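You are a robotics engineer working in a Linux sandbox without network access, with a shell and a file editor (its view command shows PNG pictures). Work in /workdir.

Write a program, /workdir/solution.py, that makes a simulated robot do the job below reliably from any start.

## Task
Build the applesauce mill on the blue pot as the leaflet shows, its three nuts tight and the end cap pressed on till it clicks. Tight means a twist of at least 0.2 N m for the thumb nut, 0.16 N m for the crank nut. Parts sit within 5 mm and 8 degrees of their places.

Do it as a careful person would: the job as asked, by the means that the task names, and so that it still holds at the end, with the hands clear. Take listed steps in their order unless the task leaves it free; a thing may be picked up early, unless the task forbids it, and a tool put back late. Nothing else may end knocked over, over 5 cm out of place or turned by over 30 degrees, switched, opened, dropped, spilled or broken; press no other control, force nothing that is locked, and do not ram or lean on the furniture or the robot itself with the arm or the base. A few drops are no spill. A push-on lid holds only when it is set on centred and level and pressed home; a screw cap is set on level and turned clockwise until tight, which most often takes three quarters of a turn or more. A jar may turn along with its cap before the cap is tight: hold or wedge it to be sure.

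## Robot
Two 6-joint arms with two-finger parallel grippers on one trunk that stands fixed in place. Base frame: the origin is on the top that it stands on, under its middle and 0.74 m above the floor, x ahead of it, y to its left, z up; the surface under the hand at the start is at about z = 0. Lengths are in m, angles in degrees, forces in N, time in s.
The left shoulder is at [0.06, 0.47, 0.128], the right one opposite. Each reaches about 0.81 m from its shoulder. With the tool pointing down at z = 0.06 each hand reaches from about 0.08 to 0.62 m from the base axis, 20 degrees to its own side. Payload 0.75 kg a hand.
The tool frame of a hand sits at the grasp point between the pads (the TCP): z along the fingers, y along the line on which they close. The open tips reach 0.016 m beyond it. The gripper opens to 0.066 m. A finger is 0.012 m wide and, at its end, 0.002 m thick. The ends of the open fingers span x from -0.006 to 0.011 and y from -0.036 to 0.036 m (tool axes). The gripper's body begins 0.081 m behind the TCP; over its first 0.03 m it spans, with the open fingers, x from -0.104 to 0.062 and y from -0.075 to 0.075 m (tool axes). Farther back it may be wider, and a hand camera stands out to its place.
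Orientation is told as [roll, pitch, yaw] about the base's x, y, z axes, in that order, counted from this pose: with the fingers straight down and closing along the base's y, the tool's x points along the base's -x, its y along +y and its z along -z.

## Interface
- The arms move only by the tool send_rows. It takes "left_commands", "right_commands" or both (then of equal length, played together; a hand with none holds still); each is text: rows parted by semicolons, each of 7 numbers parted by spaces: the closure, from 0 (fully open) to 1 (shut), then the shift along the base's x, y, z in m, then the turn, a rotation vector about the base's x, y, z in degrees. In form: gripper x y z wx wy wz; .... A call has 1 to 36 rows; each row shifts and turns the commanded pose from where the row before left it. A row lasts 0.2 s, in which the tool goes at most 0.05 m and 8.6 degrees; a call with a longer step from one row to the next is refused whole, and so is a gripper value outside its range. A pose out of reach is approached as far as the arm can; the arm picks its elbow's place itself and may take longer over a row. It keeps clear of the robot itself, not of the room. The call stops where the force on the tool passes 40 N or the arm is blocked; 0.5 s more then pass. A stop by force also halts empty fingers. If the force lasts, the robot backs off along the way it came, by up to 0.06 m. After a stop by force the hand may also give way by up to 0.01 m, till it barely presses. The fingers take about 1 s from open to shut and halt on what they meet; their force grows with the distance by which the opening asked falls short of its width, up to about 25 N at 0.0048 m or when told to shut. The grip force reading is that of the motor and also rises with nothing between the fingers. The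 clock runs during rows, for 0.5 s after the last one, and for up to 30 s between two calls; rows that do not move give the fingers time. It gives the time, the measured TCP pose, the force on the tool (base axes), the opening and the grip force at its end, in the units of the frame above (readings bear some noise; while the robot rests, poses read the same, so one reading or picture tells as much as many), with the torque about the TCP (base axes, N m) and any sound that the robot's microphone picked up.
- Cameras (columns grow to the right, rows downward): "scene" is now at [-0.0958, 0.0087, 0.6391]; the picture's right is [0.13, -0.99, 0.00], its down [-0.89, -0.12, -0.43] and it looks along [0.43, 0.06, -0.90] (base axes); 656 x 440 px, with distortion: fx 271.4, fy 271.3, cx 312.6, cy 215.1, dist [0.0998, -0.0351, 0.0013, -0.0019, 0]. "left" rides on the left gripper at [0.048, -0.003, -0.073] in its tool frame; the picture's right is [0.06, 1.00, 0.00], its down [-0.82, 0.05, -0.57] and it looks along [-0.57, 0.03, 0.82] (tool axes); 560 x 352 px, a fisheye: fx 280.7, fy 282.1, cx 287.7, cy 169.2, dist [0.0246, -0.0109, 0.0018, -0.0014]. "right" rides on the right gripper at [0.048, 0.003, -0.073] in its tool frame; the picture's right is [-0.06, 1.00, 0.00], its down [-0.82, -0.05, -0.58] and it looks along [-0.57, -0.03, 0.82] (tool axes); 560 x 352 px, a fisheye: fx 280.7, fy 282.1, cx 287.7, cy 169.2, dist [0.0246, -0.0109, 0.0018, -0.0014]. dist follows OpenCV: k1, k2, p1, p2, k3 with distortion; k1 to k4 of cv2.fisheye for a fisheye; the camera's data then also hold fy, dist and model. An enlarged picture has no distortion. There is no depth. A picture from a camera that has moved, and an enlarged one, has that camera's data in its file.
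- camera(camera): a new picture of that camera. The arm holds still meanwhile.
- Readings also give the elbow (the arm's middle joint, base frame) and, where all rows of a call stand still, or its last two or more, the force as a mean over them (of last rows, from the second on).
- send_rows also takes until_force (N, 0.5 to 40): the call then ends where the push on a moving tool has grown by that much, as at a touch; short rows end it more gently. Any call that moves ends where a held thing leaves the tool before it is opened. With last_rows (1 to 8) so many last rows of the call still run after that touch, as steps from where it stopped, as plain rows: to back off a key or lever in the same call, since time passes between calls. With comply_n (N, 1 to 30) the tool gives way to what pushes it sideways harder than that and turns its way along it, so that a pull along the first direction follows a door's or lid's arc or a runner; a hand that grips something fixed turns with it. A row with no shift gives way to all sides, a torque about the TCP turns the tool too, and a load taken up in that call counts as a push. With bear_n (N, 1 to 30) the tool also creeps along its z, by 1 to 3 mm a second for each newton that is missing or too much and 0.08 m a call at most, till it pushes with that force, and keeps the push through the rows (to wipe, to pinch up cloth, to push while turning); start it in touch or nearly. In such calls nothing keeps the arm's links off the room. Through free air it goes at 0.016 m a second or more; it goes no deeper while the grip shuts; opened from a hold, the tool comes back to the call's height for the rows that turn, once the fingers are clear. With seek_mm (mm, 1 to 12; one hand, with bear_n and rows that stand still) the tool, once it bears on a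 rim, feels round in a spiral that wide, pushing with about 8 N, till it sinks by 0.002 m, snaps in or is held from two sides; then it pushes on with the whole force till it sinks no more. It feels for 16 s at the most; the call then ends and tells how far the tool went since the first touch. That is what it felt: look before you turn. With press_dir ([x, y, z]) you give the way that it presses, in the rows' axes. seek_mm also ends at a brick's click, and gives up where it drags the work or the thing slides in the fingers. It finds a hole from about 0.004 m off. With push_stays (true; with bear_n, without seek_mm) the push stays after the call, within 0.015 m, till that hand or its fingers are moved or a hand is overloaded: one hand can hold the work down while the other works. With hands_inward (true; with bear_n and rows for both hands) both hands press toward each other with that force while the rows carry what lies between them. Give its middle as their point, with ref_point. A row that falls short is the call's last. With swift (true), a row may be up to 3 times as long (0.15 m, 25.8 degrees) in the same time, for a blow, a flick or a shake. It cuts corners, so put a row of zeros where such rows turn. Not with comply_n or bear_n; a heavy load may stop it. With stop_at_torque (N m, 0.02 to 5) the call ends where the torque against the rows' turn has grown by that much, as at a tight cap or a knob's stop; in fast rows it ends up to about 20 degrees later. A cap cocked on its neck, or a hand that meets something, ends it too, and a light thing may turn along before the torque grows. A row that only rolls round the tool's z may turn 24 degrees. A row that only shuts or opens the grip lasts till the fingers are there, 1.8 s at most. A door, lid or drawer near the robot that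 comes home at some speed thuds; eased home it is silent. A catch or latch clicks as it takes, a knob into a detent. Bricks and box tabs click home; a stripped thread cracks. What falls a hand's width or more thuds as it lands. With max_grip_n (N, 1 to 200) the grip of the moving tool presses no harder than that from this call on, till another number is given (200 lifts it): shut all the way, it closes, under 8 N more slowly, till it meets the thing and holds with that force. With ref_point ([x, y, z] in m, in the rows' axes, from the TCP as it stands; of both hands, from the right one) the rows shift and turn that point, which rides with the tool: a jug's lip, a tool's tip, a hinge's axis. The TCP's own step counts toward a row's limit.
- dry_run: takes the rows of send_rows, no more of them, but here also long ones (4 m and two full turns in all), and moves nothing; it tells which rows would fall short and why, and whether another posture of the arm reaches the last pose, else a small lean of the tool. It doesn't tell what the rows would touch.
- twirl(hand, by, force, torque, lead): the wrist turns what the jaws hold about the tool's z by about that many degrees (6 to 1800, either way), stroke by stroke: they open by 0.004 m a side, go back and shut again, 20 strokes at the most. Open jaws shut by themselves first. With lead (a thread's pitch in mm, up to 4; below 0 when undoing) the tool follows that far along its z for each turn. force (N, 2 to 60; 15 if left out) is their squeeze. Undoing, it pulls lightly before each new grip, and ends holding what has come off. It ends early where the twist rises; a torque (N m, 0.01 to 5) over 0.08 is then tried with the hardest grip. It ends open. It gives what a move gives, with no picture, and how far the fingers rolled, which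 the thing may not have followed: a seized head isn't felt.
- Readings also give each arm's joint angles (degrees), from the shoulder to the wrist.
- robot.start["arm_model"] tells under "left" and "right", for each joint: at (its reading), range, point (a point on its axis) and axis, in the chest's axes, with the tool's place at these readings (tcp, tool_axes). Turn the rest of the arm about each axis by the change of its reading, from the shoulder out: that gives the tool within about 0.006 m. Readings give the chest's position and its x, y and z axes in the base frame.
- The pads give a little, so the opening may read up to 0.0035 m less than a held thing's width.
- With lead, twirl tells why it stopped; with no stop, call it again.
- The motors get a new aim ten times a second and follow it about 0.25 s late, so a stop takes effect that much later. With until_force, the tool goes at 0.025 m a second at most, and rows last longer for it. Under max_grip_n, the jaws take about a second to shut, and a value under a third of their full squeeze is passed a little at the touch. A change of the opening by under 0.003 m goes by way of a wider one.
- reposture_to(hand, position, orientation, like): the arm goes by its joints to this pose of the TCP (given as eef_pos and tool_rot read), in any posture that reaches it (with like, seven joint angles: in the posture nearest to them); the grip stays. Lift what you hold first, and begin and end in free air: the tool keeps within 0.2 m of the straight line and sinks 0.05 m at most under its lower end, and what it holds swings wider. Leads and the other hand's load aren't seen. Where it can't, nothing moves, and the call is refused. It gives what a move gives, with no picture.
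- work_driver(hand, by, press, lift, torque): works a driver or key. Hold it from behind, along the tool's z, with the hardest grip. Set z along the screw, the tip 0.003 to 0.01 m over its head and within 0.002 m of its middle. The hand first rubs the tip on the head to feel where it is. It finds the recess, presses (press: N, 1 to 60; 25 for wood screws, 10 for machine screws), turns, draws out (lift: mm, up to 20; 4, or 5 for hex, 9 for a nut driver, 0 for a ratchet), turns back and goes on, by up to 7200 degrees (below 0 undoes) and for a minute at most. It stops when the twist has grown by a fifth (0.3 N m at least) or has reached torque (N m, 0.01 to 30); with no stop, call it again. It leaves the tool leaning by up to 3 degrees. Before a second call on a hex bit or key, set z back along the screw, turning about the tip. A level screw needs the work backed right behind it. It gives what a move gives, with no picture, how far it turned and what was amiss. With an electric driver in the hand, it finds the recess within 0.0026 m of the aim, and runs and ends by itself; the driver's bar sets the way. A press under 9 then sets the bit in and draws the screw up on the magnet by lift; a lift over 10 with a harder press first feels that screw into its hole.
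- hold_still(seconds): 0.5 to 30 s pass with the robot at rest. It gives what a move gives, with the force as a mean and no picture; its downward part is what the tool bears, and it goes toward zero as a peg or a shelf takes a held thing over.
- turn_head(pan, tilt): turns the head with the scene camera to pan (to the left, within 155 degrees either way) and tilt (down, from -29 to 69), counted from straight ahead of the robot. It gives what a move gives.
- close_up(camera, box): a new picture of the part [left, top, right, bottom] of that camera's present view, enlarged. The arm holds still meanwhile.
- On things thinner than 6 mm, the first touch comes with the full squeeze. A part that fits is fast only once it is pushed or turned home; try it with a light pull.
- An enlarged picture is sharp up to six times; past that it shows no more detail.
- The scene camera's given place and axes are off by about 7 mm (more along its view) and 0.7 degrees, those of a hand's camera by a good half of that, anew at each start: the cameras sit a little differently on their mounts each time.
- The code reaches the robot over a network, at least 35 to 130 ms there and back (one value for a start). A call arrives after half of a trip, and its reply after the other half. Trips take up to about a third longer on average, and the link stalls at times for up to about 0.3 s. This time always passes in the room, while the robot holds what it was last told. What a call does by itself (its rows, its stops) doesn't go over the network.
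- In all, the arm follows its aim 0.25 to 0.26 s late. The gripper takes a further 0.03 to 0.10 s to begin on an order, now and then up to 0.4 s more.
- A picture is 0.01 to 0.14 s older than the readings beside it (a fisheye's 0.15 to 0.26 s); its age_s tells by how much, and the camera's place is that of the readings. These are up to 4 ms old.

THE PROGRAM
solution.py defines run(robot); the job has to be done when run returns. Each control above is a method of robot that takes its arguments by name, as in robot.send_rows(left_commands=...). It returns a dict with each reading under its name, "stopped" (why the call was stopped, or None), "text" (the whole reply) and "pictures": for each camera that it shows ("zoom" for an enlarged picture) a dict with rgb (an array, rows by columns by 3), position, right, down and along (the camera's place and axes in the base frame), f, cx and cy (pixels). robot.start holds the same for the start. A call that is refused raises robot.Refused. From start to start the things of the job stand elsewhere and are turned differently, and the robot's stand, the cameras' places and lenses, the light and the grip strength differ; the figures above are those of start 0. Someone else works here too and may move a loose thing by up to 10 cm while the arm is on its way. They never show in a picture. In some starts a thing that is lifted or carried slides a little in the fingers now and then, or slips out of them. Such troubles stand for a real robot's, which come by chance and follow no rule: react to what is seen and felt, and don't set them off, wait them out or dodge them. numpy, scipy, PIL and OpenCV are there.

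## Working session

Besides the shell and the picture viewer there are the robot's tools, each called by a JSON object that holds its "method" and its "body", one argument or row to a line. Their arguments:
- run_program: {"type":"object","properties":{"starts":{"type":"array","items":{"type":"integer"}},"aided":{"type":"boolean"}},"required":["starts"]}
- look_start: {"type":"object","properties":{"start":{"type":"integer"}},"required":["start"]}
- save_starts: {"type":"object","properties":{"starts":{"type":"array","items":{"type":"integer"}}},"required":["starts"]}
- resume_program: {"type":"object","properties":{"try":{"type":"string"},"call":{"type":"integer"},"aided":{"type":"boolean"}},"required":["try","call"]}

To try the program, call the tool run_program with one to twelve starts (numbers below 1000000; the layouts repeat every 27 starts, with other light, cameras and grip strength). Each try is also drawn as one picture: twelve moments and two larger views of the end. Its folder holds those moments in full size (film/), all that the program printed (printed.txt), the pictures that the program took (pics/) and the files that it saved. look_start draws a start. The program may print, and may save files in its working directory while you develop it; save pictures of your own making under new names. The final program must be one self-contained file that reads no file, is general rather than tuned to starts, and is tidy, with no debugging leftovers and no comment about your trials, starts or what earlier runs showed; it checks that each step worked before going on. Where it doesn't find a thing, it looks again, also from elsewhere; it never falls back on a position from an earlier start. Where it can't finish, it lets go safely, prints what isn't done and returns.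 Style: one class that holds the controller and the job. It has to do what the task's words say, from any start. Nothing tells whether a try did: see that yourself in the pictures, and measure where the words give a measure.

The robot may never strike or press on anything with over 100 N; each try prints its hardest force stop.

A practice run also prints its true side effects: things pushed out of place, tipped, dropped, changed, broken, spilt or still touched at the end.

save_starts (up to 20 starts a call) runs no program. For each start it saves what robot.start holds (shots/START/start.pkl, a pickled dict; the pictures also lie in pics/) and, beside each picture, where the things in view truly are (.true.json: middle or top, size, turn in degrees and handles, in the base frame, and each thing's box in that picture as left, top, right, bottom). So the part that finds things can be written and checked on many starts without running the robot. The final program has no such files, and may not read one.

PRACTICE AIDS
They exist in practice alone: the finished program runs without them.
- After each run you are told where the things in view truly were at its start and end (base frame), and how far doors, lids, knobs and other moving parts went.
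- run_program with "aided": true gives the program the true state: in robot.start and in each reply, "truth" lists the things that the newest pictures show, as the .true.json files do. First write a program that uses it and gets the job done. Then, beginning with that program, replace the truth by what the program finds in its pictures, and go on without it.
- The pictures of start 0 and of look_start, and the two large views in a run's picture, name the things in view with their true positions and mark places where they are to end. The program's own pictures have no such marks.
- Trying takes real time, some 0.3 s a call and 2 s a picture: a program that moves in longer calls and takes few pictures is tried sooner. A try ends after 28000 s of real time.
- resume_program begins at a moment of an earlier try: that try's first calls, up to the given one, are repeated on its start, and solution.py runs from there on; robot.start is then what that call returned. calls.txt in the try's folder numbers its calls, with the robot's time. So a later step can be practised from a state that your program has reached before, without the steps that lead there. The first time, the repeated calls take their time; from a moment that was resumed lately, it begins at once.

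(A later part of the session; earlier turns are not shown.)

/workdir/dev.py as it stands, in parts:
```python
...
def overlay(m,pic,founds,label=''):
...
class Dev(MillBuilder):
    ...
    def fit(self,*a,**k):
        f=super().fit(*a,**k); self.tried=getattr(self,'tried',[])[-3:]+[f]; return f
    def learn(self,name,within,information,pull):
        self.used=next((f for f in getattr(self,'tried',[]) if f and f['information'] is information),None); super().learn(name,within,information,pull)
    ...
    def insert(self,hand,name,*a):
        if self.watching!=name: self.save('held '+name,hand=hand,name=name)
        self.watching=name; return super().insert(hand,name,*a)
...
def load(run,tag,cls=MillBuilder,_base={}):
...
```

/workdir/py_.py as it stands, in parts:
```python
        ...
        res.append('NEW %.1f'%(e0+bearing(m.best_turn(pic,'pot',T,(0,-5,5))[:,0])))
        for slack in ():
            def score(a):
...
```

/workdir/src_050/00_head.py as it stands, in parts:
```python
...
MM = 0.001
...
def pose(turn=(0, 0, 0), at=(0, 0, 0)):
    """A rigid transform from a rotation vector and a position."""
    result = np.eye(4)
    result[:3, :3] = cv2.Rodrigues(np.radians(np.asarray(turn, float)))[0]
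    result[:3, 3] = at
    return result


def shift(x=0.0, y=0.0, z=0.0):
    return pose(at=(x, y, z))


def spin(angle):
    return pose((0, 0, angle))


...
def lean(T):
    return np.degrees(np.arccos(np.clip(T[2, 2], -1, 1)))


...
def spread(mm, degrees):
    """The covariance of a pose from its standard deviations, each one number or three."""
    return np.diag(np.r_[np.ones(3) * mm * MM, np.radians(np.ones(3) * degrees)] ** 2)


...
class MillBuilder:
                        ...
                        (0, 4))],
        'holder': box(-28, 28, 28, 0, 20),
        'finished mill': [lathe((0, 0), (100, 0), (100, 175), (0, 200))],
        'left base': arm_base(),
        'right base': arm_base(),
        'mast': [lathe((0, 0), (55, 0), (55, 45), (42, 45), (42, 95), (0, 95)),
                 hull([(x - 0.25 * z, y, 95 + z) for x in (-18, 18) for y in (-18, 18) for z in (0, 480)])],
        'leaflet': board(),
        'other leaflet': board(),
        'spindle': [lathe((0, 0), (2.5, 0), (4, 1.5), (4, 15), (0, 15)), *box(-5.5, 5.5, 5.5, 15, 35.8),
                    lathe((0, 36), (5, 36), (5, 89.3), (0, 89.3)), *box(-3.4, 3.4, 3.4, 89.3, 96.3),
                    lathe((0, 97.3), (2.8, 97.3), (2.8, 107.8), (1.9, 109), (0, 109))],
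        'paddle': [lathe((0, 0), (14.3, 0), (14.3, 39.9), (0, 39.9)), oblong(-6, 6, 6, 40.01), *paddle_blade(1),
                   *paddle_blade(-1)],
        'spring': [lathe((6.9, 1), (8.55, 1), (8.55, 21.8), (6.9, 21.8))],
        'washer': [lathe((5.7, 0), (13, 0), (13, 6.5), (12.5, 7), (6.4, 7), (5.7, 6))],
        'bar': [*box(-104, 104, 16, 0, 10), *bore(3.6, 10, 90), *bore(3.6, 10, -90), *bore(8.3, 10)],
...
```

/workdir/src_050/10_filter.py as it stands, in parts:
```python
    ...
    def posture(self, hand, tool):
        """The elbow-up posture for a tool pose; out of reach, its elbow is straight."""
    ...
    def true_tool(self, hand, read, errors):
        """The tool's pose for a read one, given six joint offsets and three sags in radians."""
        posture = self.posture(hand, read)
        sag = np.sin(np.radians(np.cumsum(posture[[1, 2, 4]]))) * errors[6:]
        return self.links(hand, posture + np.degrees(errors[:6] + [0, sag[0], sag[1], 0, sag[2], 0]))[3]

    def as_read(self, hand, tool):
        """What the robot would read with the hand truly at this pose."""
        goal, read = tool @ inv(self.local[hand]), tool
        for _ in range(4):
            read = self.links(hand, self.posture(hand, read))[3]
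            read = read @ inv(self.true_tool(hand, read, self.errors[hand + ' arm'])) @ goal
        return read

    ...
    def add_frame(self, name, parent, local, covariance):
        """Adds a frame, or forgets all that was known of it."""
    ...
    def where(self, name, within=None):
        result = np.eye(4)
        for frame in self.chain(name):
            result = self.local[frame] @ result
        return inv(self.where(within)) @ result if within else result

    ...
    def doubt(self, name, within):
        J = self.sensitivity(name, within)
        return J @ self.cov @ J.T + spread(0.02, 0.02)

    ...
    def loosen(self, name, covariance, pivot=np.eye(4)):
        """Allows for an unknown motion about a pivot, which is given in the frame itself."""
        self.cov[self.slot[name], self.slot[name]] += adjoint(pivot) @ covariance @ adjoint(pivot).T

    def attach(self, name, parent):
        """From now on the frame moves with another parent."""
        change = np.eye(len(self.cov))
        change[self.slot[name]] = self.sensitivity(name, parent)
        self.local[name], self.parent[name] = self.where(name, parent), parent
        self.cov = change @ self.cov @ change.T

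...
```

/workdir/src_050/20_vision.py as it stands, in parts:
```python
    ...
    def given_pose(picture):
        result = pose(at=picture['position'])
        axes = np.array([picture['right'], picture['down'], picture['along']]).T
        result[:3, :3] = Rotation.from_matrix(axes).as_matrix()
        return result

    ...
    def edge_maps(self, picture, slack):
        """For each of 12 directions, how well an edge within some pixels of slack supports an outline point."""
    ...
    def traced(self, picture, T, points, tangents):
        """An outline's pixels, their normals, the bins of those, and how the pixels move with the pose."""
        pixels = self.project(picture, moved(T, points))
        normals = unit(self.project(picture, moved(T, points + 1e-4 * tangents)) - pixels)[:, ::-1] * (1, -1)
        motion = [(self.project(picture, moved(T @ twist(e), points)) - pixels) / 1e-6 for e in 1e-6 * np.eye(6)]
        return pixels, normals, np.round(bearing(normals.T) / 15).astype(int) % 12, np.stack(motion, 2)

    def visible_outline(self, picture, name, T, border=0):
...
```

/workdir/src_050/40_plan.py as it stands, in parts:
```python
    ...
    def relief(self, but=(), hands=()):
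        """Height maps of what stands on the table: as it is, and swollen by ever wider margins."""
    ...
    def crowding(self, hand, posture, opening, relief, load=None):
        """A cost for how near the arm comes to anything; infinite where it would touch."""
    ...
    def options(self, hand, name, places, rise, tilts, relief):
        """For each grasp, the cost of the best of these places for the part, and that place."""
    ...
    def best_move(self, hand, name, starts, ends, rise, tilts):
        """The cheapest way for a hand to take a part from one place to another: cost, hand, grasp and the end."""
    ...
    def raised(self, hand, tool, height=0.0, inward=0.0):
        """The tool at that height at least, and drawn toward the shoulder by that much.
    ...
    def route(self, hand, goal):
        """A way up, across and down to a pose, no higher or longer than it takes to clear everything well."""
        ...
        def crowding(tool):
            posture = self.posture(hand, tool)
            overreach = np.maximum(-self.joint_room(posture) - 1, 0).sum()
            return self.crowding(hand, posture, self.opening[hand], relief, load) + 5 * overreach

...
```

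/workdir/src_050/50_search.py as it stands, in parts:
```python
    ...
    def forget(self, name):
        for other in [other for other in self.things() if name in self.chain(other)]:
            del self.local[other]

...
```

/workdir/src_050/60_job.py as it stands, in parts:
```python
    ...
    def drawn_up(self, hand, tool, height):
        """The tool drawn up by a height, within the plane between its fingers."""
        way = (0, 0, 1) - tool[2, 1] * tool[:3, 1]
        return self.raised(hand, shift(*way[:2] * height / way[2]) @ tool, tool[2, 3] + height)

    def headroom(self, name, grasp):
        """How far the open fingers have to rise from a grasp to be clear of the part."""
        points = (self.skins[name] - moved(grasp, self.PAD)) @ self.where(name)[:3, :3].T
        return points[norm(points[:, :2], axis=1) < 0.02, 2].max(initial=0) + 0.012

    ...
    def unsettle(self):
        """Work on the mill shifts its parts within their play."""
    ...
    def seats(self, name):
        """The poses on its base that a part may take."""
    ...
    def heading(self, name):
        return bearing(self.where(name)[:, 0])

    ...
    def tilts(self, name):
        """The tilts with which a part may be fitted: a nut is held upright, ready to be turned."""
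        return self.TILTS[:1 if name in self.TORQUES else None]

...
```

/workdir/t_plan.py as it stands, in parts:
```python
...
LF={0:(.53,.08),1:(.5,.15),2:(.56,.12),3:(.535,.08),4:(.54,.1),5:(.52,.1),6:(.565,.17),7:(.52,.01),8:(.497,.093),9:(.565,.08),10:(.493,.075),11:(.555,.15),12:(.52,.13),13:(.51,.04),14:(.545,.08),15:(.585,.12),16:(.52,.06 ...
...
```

View /workdir/v/a.jpg

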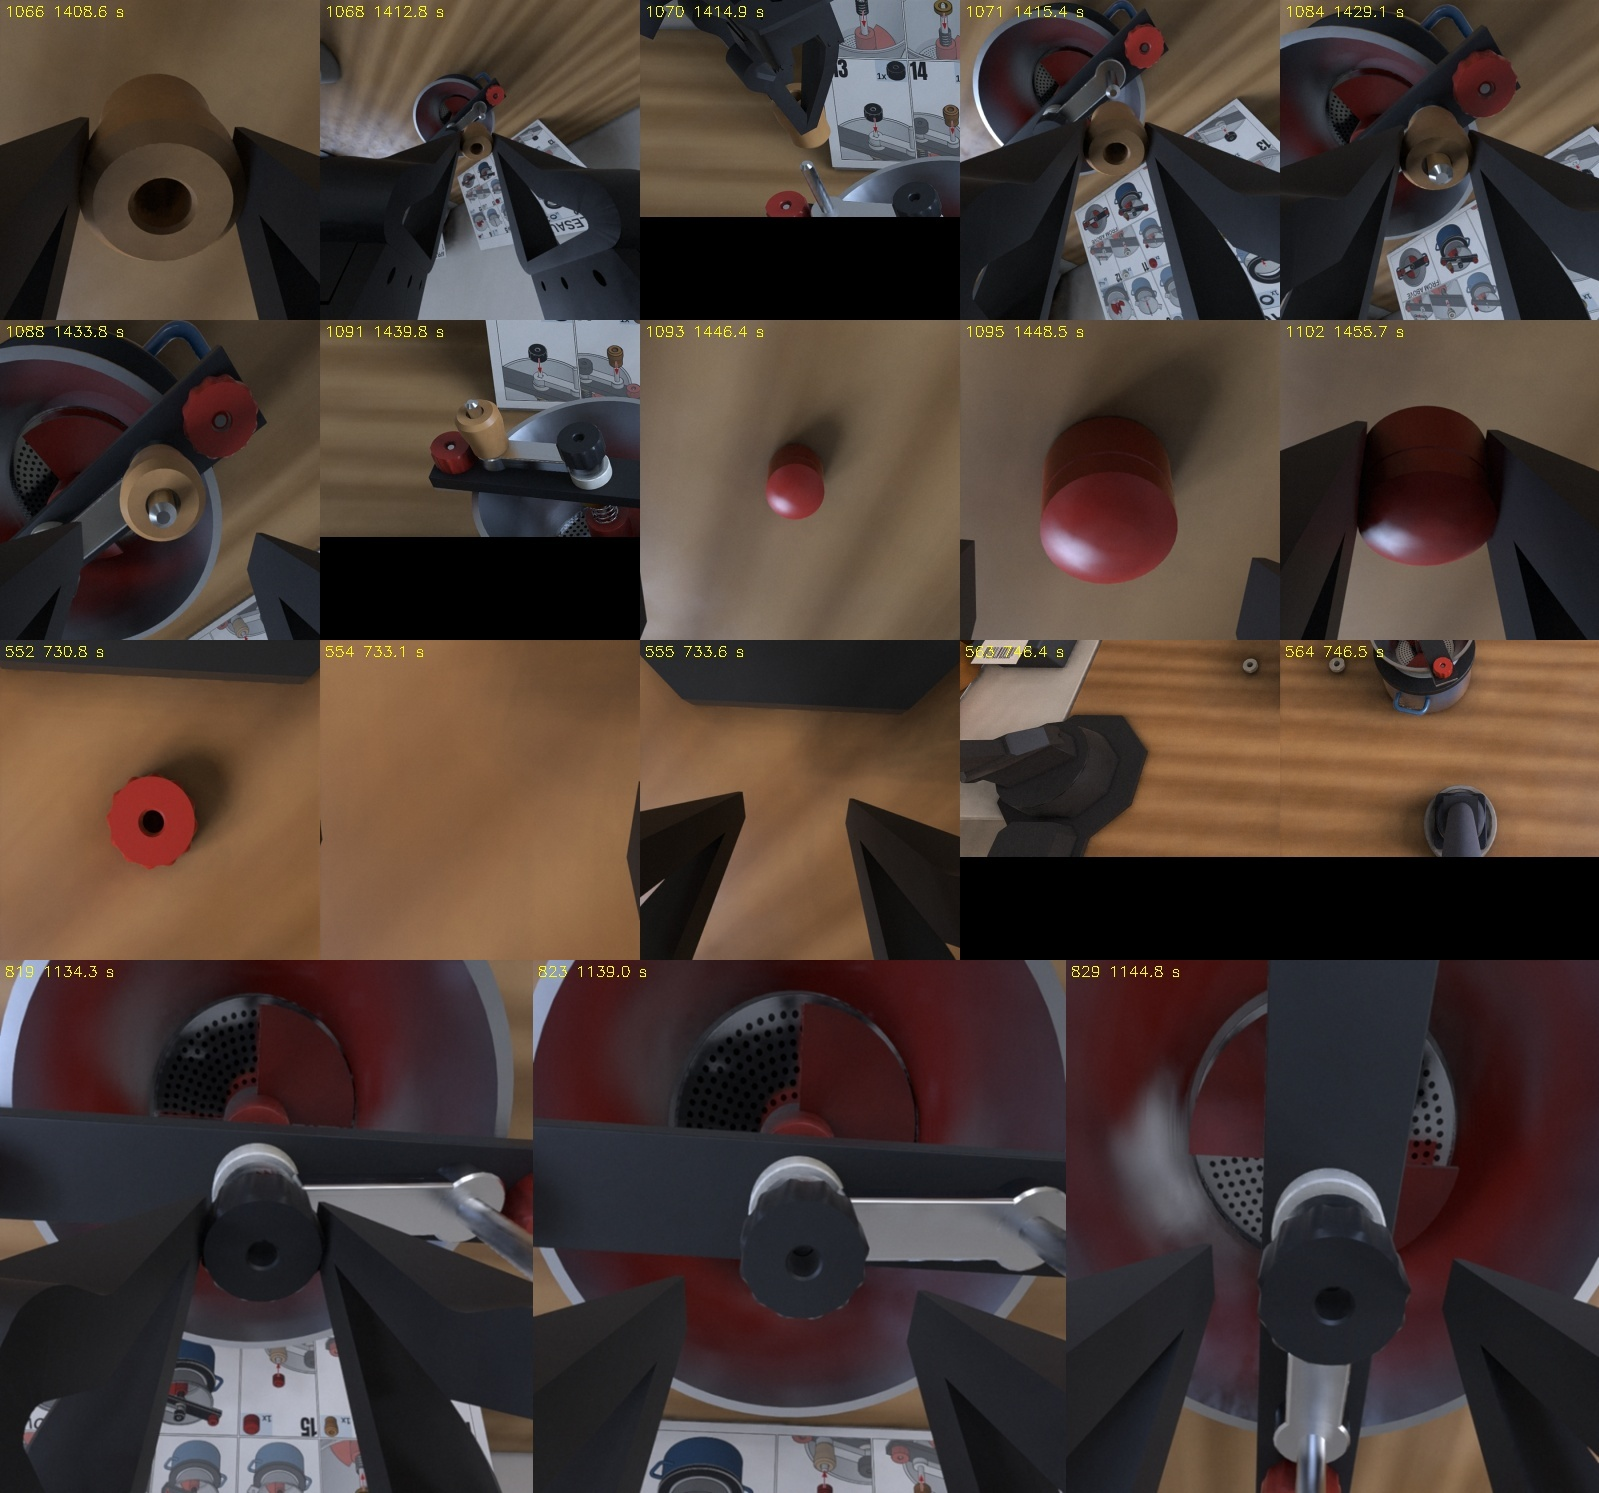

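```bash
cd /workdir && cat > rt_.py <<'E'
from dev import *
import sys
m=load('047_start365','before_cap'); m.setbacks=0; m.bumps=[]; m.clears_base=lambda *a:True; m.unknown*=0; m.wall=np.inf
for n in ('leaflet','other leaflet','holder'): m.local[n]=shift(.03,.08)@m.local[n]
m.local['pot']=pose((0,0,0),(.338,.159,0))@spin(m.heading('pot')+82-m.heading('crank')); m.local['cap']=shift(.451,.042); m.parent['cap']=None
name='cap'; part=m.PARTS[name]; ends=[m.where(part.base)@s for s in m.seats(name)]
cost,hand,grasp,end=m.best_move('left',name,[m.where(name)],ends,(part.entry+12)*MM,m.tilts(name))
print(cost,180-lean(grasp),m.posture(hand,m.where(name)@grasp))
rel=m.relief(but=[name])
for z in np.arange(0,.3,.02):
    t=m.raised(hand,m.where(name)@grasp,z); print('%.2f'%z,t[:3,3],m.crowding(hand,m.posture(hand,t),.018,rel))
def put(t): m.read[hand]=m.as_read(hand,t); m.local[hand+' arm']=m.true_tool(hand,m.read[hand],m.errors[hand+' arm'])
park=m.where(hand); goal=m.raised(hand,m.drawn_up(hand,m.where(name)@grasp,m.headroom(name,grasp)+.01)@shift(z=-.05))
def tr(g):
    t=time.time()
    try: r=m.route(hand,g); rel=m.relief(); print('ok',len(r),max(m.crowding(hand,m.posture(hand,t),m.opening[hand],rel,m.load(hand)) for t in r),time.time()-t)
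    except Exception as e: print(e,time.time()-t)
for i in range(3): tr(goal)
put(m.where(name)@grasp); m.attach(name,hand); m.opening[hand]=.018; put(m.raised(hand,m.where(hand),m.where(hand)[2,3]+.028))
for i in range(4): tr(park)
E
timeout 100 python3 rt_.py
```

```text
34.107803662293236 14.999999999999972 [-50.62  54.92  52.93  10.    60.24 -39.68]
0.00 [0.45 0.04 0.02] 19.15002376377809
0.02 [0.45 0.04 0.02] 19.15002376377809
0.04 [0.45 0.04 0.04] 9.622507375329866
0.06 [0.45 0.04 0.06] 8.41384946659467
0.08 [0.45 0.04 0.08] 7.714344696365703
0.10 [0.45 0.04 0.1 ] 2.651677129527705
0.12 [0.45 0.04 0.12] 0.6621550039975702
0.14 [0.45 0.04 0.14] 0.36934332400347486
0.16 [0.45 0.04 0.16] 0.0
0.18 [0.45 0.04 0.18] 0.0
0.20 [0.45 0.04 0.2 ] 0.0
0.22 [0.44 0.05 0.22] 0.0
0.24 [0.43 0.06 0.24] 0.0
0.26 [0.43 0.07 0.26] 0.0
0.28 [0.42 0.08 0.28] 0.0
ok 23 16.35481162854166 0.43605780601501465
ok 23 16.35481162854166 0.2277693748474121
ok 23 16.35481162854166 0.12652897834777832
ok 24 7.83706171932172 0.1741931438446045
ok 24 7.83706171932172 0.22591924667358398
ok 24 7.83706171932172 0.12145829200744629
ok 24 7.83706171932172 0.1264946460723877
```

```bash
cd /workdir && python3 - <<'E'
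s=open('py_.py').read()
s=s.replace("        for slack in ():","""        def sc(a,slack=2):
            pixels,_,bins,_=m.traced(pic,T@spin(a),*m.visible_outline(pic,'pot',T@spin(a)))
            x,y=np.round(pixels).astype(int).T
            return (m.edge_maps(pic,slack)[bins,y,x]-0.2).sum(dtype=float)
        res.append('gain %.0f %.0f; %.0f %.0f'%(sc(-5)-sc(0),sc(5)-sc(0),sc(-5,1)-sc(0,1),sc(5,1)-sc(0,1)))
        for slack in ():""")
open('py_.py','w').write(s)
E
timeout 200 python3 py_.py; python3 - <<'E'
import glob,json,cv2,numpy as np
d='/workdir/runs/050_start398'
ps=sorted(glob.glob(d+'/pics/*zoom.png'),key=lambda s:int(s.split('/')[-1].split('_')[0]))
z=[l.split() for l in open(d+'/calls.txt') if 'close_up' in l]
sel=[(c,p) for c,p in zip(z,ps) if json.load(open(p[:-3]+'json'))['position'][2]>.6][-12:]
ims=[]
for c,p in sel:
    im=cv2.resize(cv2.imread(p),(400,268),interpolation=cv2.INTER_AREA); cv2.putText(im,c[0],(4,16),0,.5,(0,255,255),1); ims.append(im)
cv2.imwrite('/workdir/v/a.jpg',np.vstack([np.hstack(ims[i:i+4]) for i in range(0,12,4)]))
E
```

```text
047_start360 178.0 595 est 0.6 -> NEW 0.6 gain -16 -11; -14 -9
047_start361 1.0 658 est -0.2 -> NEW -0.2 gain -15 -9; -12 -7
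047_start362 -89.0 663 est -0.4 -> NEW -0.4 gain -25 -11; -23 -12
047_start363 -87.0 768 est -1.9 -> NEW -1.9 gain -27 -3; -26 -3
047_start364 -91.0 646 est 0.4 -> NEW 0.4 gain -18 -16; -16 -16
047_start365 -90.0 734 est 0.0 -> NEW 0.0 gain -15 -17; -13 -16
047_start366 159.0 677 est -0.2 -> NEW -0.2 gain -17 -12; -14 -11
047_start367 -12.0 648 est 0.6 -> NEW 0.6 gain -14 -12; -12 -10
047_start368 -94.0 655 est 0.7 -> NEW 0.7 gain -20 -20; -19 -20
047_start370 -91.0 621 est -1.4 -> NEW -1.4 gain -22 -16; -21 -15
047_start371 92.0 640 est -0.9 -> NEW -0.9 gain -19 -11; -17 -9
049_start372 -178.0 66 est 4.9 -> NEW -0.1 gain 2 -11; 1 -9 | 95 est 3.6 -> NEW -1.4 gain 6 -6; 5 -5
049_start374 -88.0 65 est 0.1 -> NEW 0.1 gain -17 -19; -17 -18 | 97 est 0.9 -> NEW 0.9 gain -11 -18; -10 -18
049_start377 20.0 62 est 1.3 -> NEW 1.3 gain -8 -13; -7 -12 | 96 est 1.4 -> NEW 1.4 gain -6 -9; -5 -9
049_start381 -4.0 67 est 1.1 -> NEW 1.1 gain -13 -13; -12 -11 | 101 est 1.9 -> NEW 1.9 gain -9 -11; -7 -10
049_start383 -81.0 66 est 1.3 -> NEW 1.3 gain -14 -23; -13 -22 | 97 est 0.2 -> NEW 0.2 gain -12 -15; -10 -13
049_start384 72.0 66 est -5.9 -> NEW -0.9 gain -11 15; -8 12 | 97 est -4.5 -> NEW 0.5 gain -9 13; -6 10
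049_start385 -86.0 64 est -1.3 -> NEW -1.3 gain -22 -7; -18 -5 | 98 est -0.4 -> NEW -0.4 gain -16 -9; -13 -7
049_start386 -96.0 66 est -0.4 -> NEW -0.4 gain -20 -20; -17 -19 | 99 est -0.3 -> NEW -0.3 gain -12 -11; -9 -9
049_start389 -89.0 71 est -5.7 -> NEW -0.7 gain -24 22; -20 19 | 101 est -4.6 -> NEW 0.4 gain -22 11; -17 10
049_start395 -94.0 82 est 0.3 -> NEW 0.3 gain -21 -18; -19 -17 | 112 est 0.8 -> NEW 0.8 gain -15 -17; -14 -16
```

View /workdir/v/a.jpg

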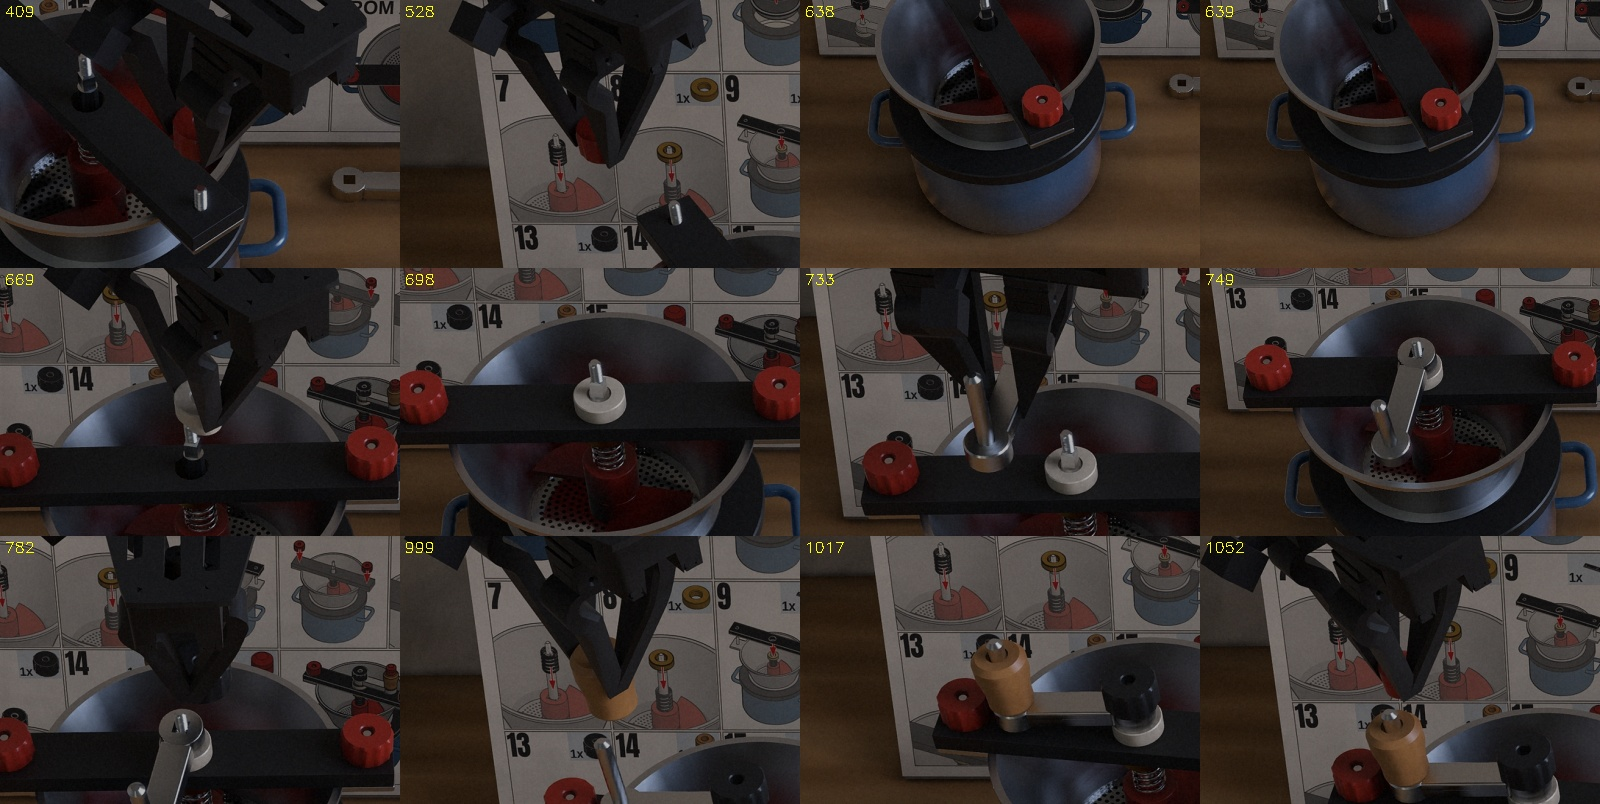

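```bash
cd /workdir && grep -n "^LF" -A3 t_plan.py | cut -c1-600; cat > rt2.py <<'E'
from dev import *
from t_plan import LF
import copy
m=load('047_start365','before_cap'); m.setbacks=0; m.bumps=[]; m.clears_base=lambda *a:True; m.unknown*=0; m.wall=np.inf
m.local['leaflet']=shift(*LF[22]); m.forget('other leaflet')
m.local['pot']=pose((0,0,0),(.338,.159,0))@spin(m.heading('pot')+82-m.heading('crank')); m.local['cap']=shift(.451,.042); m.parent['cap']=None
name='cap'; hand='left'; part=m.PARTS[name]; ends=[m.where(part.base)@s for s in m.seats(name)]; rel=m.relief(but=[name]); C=m.where(name)
picks=m.options(hand,name,[C],.03,m.TILTS,rel); puts=m.options(hand,name,ends,.021,m.TILTS,rel); park=m.where(hand)
def put(t): m.read[hand]=m.as_read(hand,t); m.local[hand+' arm']=m.true_tool(hand,m.read[hand],m.errors[hand+' arm'])
for a,b in sorted(zip(picks,puts),key=lambda p:p[0][0]+p[1][0])[:12]:
    grasp=a[1]; put(shift(z=.028)@C@grasp); m.parent[name]=hand; m.local[name]=inv(grasp); m.opening[hand]=.018
    up=[m.crowding(hand,m.posture(hand,m.raised(hand,C@grasp,z)),.018,rel) for z in np.arange(.04,.26,.02)]
    try: r=len(m.route(hand,park))
    except Exception as e: r='FAIL'
    print('%.0f+%.0f tilt %.0f'%(a[0],b[0],180-lean(grasp)),m.posture(hand,C@grasp).round(),r,np.round(up))
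E
timeout 100 python3 rt2.py; python3 - <<'E'
import sys; sys.path.insert(0,'/workdir')
from dev import *
import glob,json
d='/workdir/runs/050_start400'
ps=sorted(glob.glob(d+'/pics/*zoom.png'),key=lambda s:int(s.split('/')[-1].split('_')[0]))
z=[l.split() for l in open(d+'/calls.txt') if 'close_up' in l]
for c,p in zip(z,ps):
    if c[0] in('1093','1095','1102'): j=json.load(open(p[:-3]+'json')); print(c[0],j['position'],j['right'],j['along'])
E
```

```text
3:LF={0:(.53,.08),1:(.5,.15),2:(.56,.12),3:(.535,.08),4:(.54,.1),5:(.52,.1),6:(.565,.17),7:(.52,.01),8:(.497,.093),9:(.565,.08),10:(.493,.075),11:(.555,.15),12:(.52,.13),13:(.51,.04),14:(.545,.08),15:(.585,.12),16:(.52,.06),17:(.56,.08),18:(.55,.11),19:(.5,.14),20:(.52,.02),21:(.58,.1),22:(.565,.1),23:(.565,.13),24:(.515,.09),25:(.535,.08),26:(.54,.1)}
4-def world(S,cls=MillBuilder):
5-    class R: start=pickle.load(open(f'shots/{S}/start.pkl','rb'))
6-    m=cls(R); TP=truth_poses(json.load(open(f'shots/{S}/pics/000_scene.true.json'))['things'])
22+13 tilt 15 [-51.  55.  53.  10.  60. -40.] 24 [10.  8.  8.  3.  1.  0.  0.  0.  0.  0.  0.]
22+13 tilt 15 [-45.  54.  54.  -9.  59.  34.] 22 [15. 14. 12.  3.  1.  0.  0.  0.  0.  0.  0.]
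19+17 tilt 30 [-37.  70.  28. -30.  87. 101.] 20 [6. 7. 6. 2. 1. 1. 0. 0. 0. 0. 0.]
28+11 tilt 15 [-53.  69.  26.  15.  87.  81.] 27 [21. inf  9.  3.  2.  1.  1.  1.  0.  0.  0.]
25+16 tilt 30 [-37.  70.  28. -30.  87. -79.] 21 [3. 3. 6. 2. 1. 1. 0. 0. 0. 0. 0.]
29+13 tilt 15 [-53.  69.  26.  15.  87. -99.] 24 [22. 22.  8.  3.  1.  1.  1.  1.  0.  0.  0.]
25+27 tilt 45 [-33.  75.  24. -44.  92. 105.] 20 [5. 2. 2. 2. 1. 1. 0. 0. 0. 0. 0.]
inf+10 tilt 0 [-47.  67.  28.   0.  85. -47.] 24 [2. 1. 2. 0. 1. 1. 1. 0. 0. 0. 0.]
inf+10 tilt 0 [-47.  67.  28.   0.  85. -62.] 24 [9. 7. 2. 1. 1. 1. 1. 1. 0. 0. 0.]
inf+10 tilt 0 [-47.  67.  29.   0.  84. -77.] 22 [24. 18.  3.  1.  1.  1.  1.  1.  0.  0.  0.]
inf+10 tilt 0 [-47.  67.  29.   0.  84. -92.] 22 [25. 19.  3.  1.  1.  1.  1.  1.  0.  0.  0.]
inf+10 tilt 0 [ -47.   67.   29.    0.   84. -107.] 22 [inf inf  3.  1.  1.  1.  1.  1.  0.  0.  0.]
1093 [0.4333, 0.126, 0.1586] [0.938, 0.3361, -0.0857] [0.2162, -0.7596, -0.6135]
1095 [0.4328, 0.1132, 0.1029] [0.9368, 0.3401, -0.081] [0.2229, -0.7596, -0.6111]
1102 [0.4332, 0.1124, 0.1011] [0.9338, 0.3452, -0.0945] [0.2141, -0.7506, -0.6251]
```

```bash
cd /workdir && for d in runs/047_start3*; do grep -m1 " TRUE crank nut" $d/log.txt | tr -s ' ' | cut -c1-120; awk '/SAVE tighten crank nut/{f=1} f&&/ roll /{print "    ",$1,$3,$4,$(NF-7),$(NF-6),$(NF-5),$(NF-4); if(++n==2) exit}' $d/log.txt; done; cat > nh.py <<'E'
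from dev import *
import glob,json
d='/workdir/runs/050_start392'
ps=sorted(glob.glob(d+'/pics/*zoom.png'),key=lambda s:int(s.split('/')[-1].split('_')[0]))
z=[l.split() for l in open(d+'/calls.txt') if 'close_up' in l]; ims=[]
for c,p in zip(z,ps):
    if c[0] in('823','825','829','832'):
        m=load('047_start365','tighten_crank_nut'); m.setbacks=0
        j=json.load(open(p[:-3]+'json')); rgb=cv2.imread(p)[...,::-1].copy()
        pic=dict(j,rgb=rgb,camera='left camera',smooth=cv2.GaussianBlur(rgb.astype(np.float32),(0,0),.8))
        m.add_frame('left camera',None,m.given_pose(j),spread(8,2)); m.local['pot']=shift(.348,.075)@spin(m.heading('pot')); m.unsettle()
        m.local['spindle']=m.local['spindle']@spin(87-m.heading('crank'))
        fs=[]
        for n in ('bar','bowl','bush','first thumb nut','second thumb nut','bar','bowl','bush','crank','crank nut'):
            if n=='crank nut': m.loosen(n,spread(2,5))
            f=m.fit(pic,n,m.where(n,'left camera'),m.doubt(n,'left camera'))
            if f and f['quality']>.45: m.learn(n,'left camera',f['information'],f['pull'])
            fs.append((n,f))
        T=m.where('crank nut','bush'); print(c[0],T[:3,3]*1e3-(0,0,28.1),lean(T),[(n,round(f['quality'],2)) for n,f in fs[5:] if f])
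        ims.append(cv2.resize(overlay(m,pic,fs[5:]),(700,700)))
cv2.imwrite('v/a.jpg',np.vstack([np.hstack(ims[:2]),np.hstack(ims[2:])]))
E
python3 nh.py
```

```text
731 1226 TRUE crank nut [0.286, 0.048, 0.196] yaw -111.0 tilt 0 [0.189, 0.204] | est [285.7 52.6 188.1] yaw -105.2 tilt 
     732 roll -93 rel 0 base -73
     742 roll 239 rel 0 base 48
798 1119 TRUE crank nut [0.345, 0.096, 0.196] yaw 123.0 tilt 1 [0.188, 0.204] | est [338.8 93.9 189.3] yaw 124.9 tilt 0.
     799 roll -74 rel 0 base -102
     808 roll 138 rel 0 base 120
808 1385 TRUE crank nut [0.363, 0.125, 0.196] yaw -41.0 tilt 2 [0.188, 0.204] | est [367.2 128.6 189. ] yaw 105.2 tilt 0
     809 roll 58 rel 0 base 61
     818 roll 32 rel 6 base 36
910 1184 TRUE crank nut [0.274, 0.065, 0.196] yaw -54.0 tilt 1 [0.188, 0.204] | est [275.3 63.5 188.3] yaw -131.1 tilt 0
     911 roll -105 rel 0 base 34
     922 roll 256 rel 0 base 138
777 1176 TRUE crank nut [0.258, 0.078, 0.196] yaw 53.0 tilt 1 [0.188, 0.204] | est [259.4 81.2 189.8] yaw -17.2 tilt 0.7
     778 roll -90 rel 0 base 27
     786 roll 72 rel 1 base -45
893 1244 TRUE crank nut [0.348, 0.073, 0.196] yaw -163.0 tilt 1 [0.188, 0.204] | est [348.1 75.5 191.1] yaw 134.2 tilt 0
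     894 roll -88 rel 0 base -1
     904 roll 302 rel 141 base -161
813 1146 TRUE crank nut [0.387, 0.141, 0.196] yaw -40.0 tilt 1 [0.188, 0.204] | est [392. 132.2 188.4] yaw 58.9 tilt 0.7
     814 roll -104 rel 0 base 133
     823 roll 113 rel 0 base 21
798 1162 TRUE crank nut [0.251, 0.058, 0.196] yaw 123.0 tilt 1 [0.188, 0.204] | est [247.9 61.6 188.9] yaw 172.8 tilt 0.
     799 roll 123 rel 0 base -71
     808 roll -9 rel 0 base -61
782 1168 TRUE crank nut [0.319, 0.065, 0.196] yaw -129.0 tilt 0 [0.188, 0.204] | est [320.3 65.2 188.7] yaw 31.4 tilt 0.
     783 roll -68 rel 0 base 9
     792 roll 227 rel 0 base 143
748 1061 TRUE crank nut [0.335, 0.139, 0.196] yaw 169.0 tilt 2 [0.188, 0.204] | est [342.4 141.5 188.5] yaw 12.5 tilt 0.
     749 roll -103 rel 0 base -47
     762 roll 251 rel 0 base 62
790 1193 TRUE crank nut [0.376, 0.076, 0.196] yaw -125.0 tilt 0 [0.189, 0.204] | est [379.7 74.7 189.6] yaw 110.2 tilt 0
     791 roll -106 rel 0 base -10
     801 roll 145 rel 7 base -148
823 [1.93 0.48 9.75] 2.3689772224353396 [('bar', np.float32(0.84)), ('bowl', np.float32(0.9)), ('bush', np.float32(0.93)), ('crank', np.float32(0.63)), ('crank nut', np.float32(0.56))]
825 [-0.01  0.03  8.83] 0.0 []
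829 [-0.01  0.03  8.83] 0.0 []
832 [-0.01  0.03  8.83] 0.0 []
```

View /workdir/v/a.jpg

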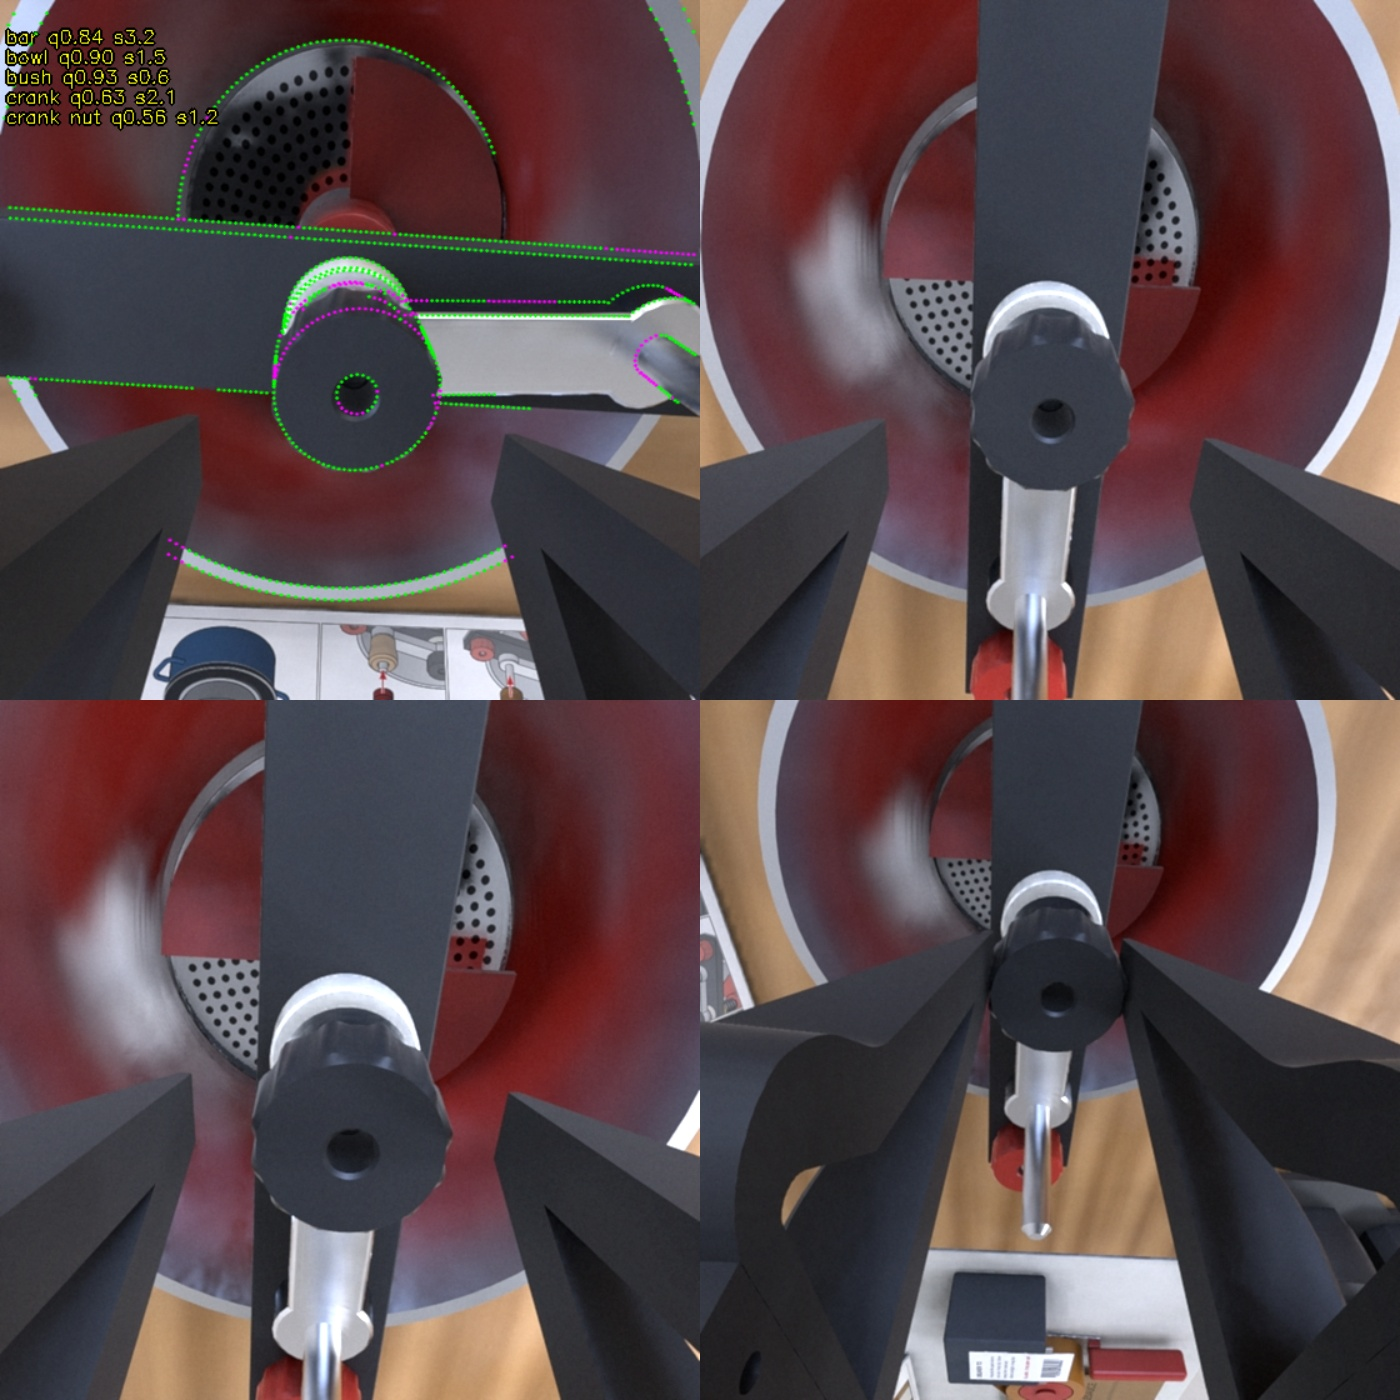

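```bash
cd /workdir; ls; grep -n "def route" -A75 src/40_plan.py
```

```text
__pycache__
an1.py
an2.py
an3.py
an4.py
armerr.py
armerr0.pkl
armerr4.pkl
armfit.py
around.py
base.py
build.sh
ctr.py
ctr2.py
dev.py
drop.py
e1.py
e10.py
e2.py
e9.py
ed.py
ex.py
fing.py
full.py
geo.py
last.py
lg.sh
lo.sh
mem.py
mill.py
mill_037.py
mill_046.py
mill_048.py
mill_050.py
mont.py
nh.py
ov.py
par.json
pics
pk.py
play.py
plot.py
py_.py
rm_.py
roll_head.py
rt2.py
rt_.py
runs
shapes.py
shots
sm.py
sm.sh
solution.py
spin_.py
src
src_025
src_046
src_048
src_050
start0
stash.sh
svs.py
t1.py
t2.py
t_col.py
t_gr.py
t_lf.py
t_ortho.py
t_plan.py
t_q.py
t_scan.py
t_shape.py
t_vis.py
v
vis.py
149:    def route(self, hand, goal):
150-        """A way up, across and down to a pose, no higher or longer than it takes to clear everything well."""
151-        relief, start, load = self.relief(hands=[self.other(hand)]), self.where(hand), self.load(hand)
152-
153-        def crowding(tool):
154-            posture = self.posture(hand, tool)
155-            overreach = np.maximum(-self.joint_room(posture) - 1, 0).sum()
156-            return self.crowding(hand, posture, self.opening[hand], relief, load) + 5 * overreach
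157-
158-        level = [(z, z, 0, 0, 0.5) for z in np.arange(0.14, 0.35, 0.02)]
159-        arched = self.random.uniform((0.08, 0.08, 0.14, 0, 0.2), (0.3, 0.3, 0.38, 0.15, 0.8), (150, 5))
160-        least, best = np.inf, None
161-        for tried, (first, last, top, inward, share) in enumerate([*level, *arched]):
162-            a = self.posture(hand, self.raised(hand, start, first))
163-            c = self.posture(hand, self.raised(hand, goal, last))
164-            b = self.posture(hand, self.raised(hand, self.links(hand, a + share * (c - a))[3], top, inward))
165-            across = [self.links(hand, posture)[3] for posture in (a, *self.sweep(a, b), *self.sweep(b, c))]
166-            halfway = self.raised(hand, start, (start[2, 3] + first) / 2)
167-            up = self.line(start, halfway, 0.03) + self.line(halfway, across[0], 0.03)
168-            down = self.line(across[-1], goal, 0.025)
169-            length, worst = 0.3 * len(up + across + down), 0
170-            for tool in self.random.permutation(across):
171-                worst = max(worst, crowding(tool))
172-                if length + worst >= least:
173-                    break
174-            if length + worst < least and all(crowding(tool) < np.inf for tool in up + down[:-1]):
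175-                least, best, clear = length + worst, up + across[1:] + down, worst < 3
176-            if best is not None and clear and tried >= len(level) - 1:
177-                break
178-        if best is None:
179-            raise Mishap(f'the {hand} hand finds no free way')
180-        return best
181-
182-    @staticmethod
183-    def sweep(a, b):
184-        return list(np.linspace(a, b, int(abs((b - a) / (4.5, 5, 6, 8, 8, 8)).max()) + 2)[1:])
185-
186-    @staticmethod
187-    def line(a, b, length):
188-        """Poses along the straight way from a to b, in steps of that length at most."""
189-        step = step_between(a, b)
190-        count = int(np.ceil(max(norm(step[:3]) / length, norm(step[3:]) / 6) - 0.01))
191-        return [stepped(a, step * (i + 1) / count) for i in range(count)]
```

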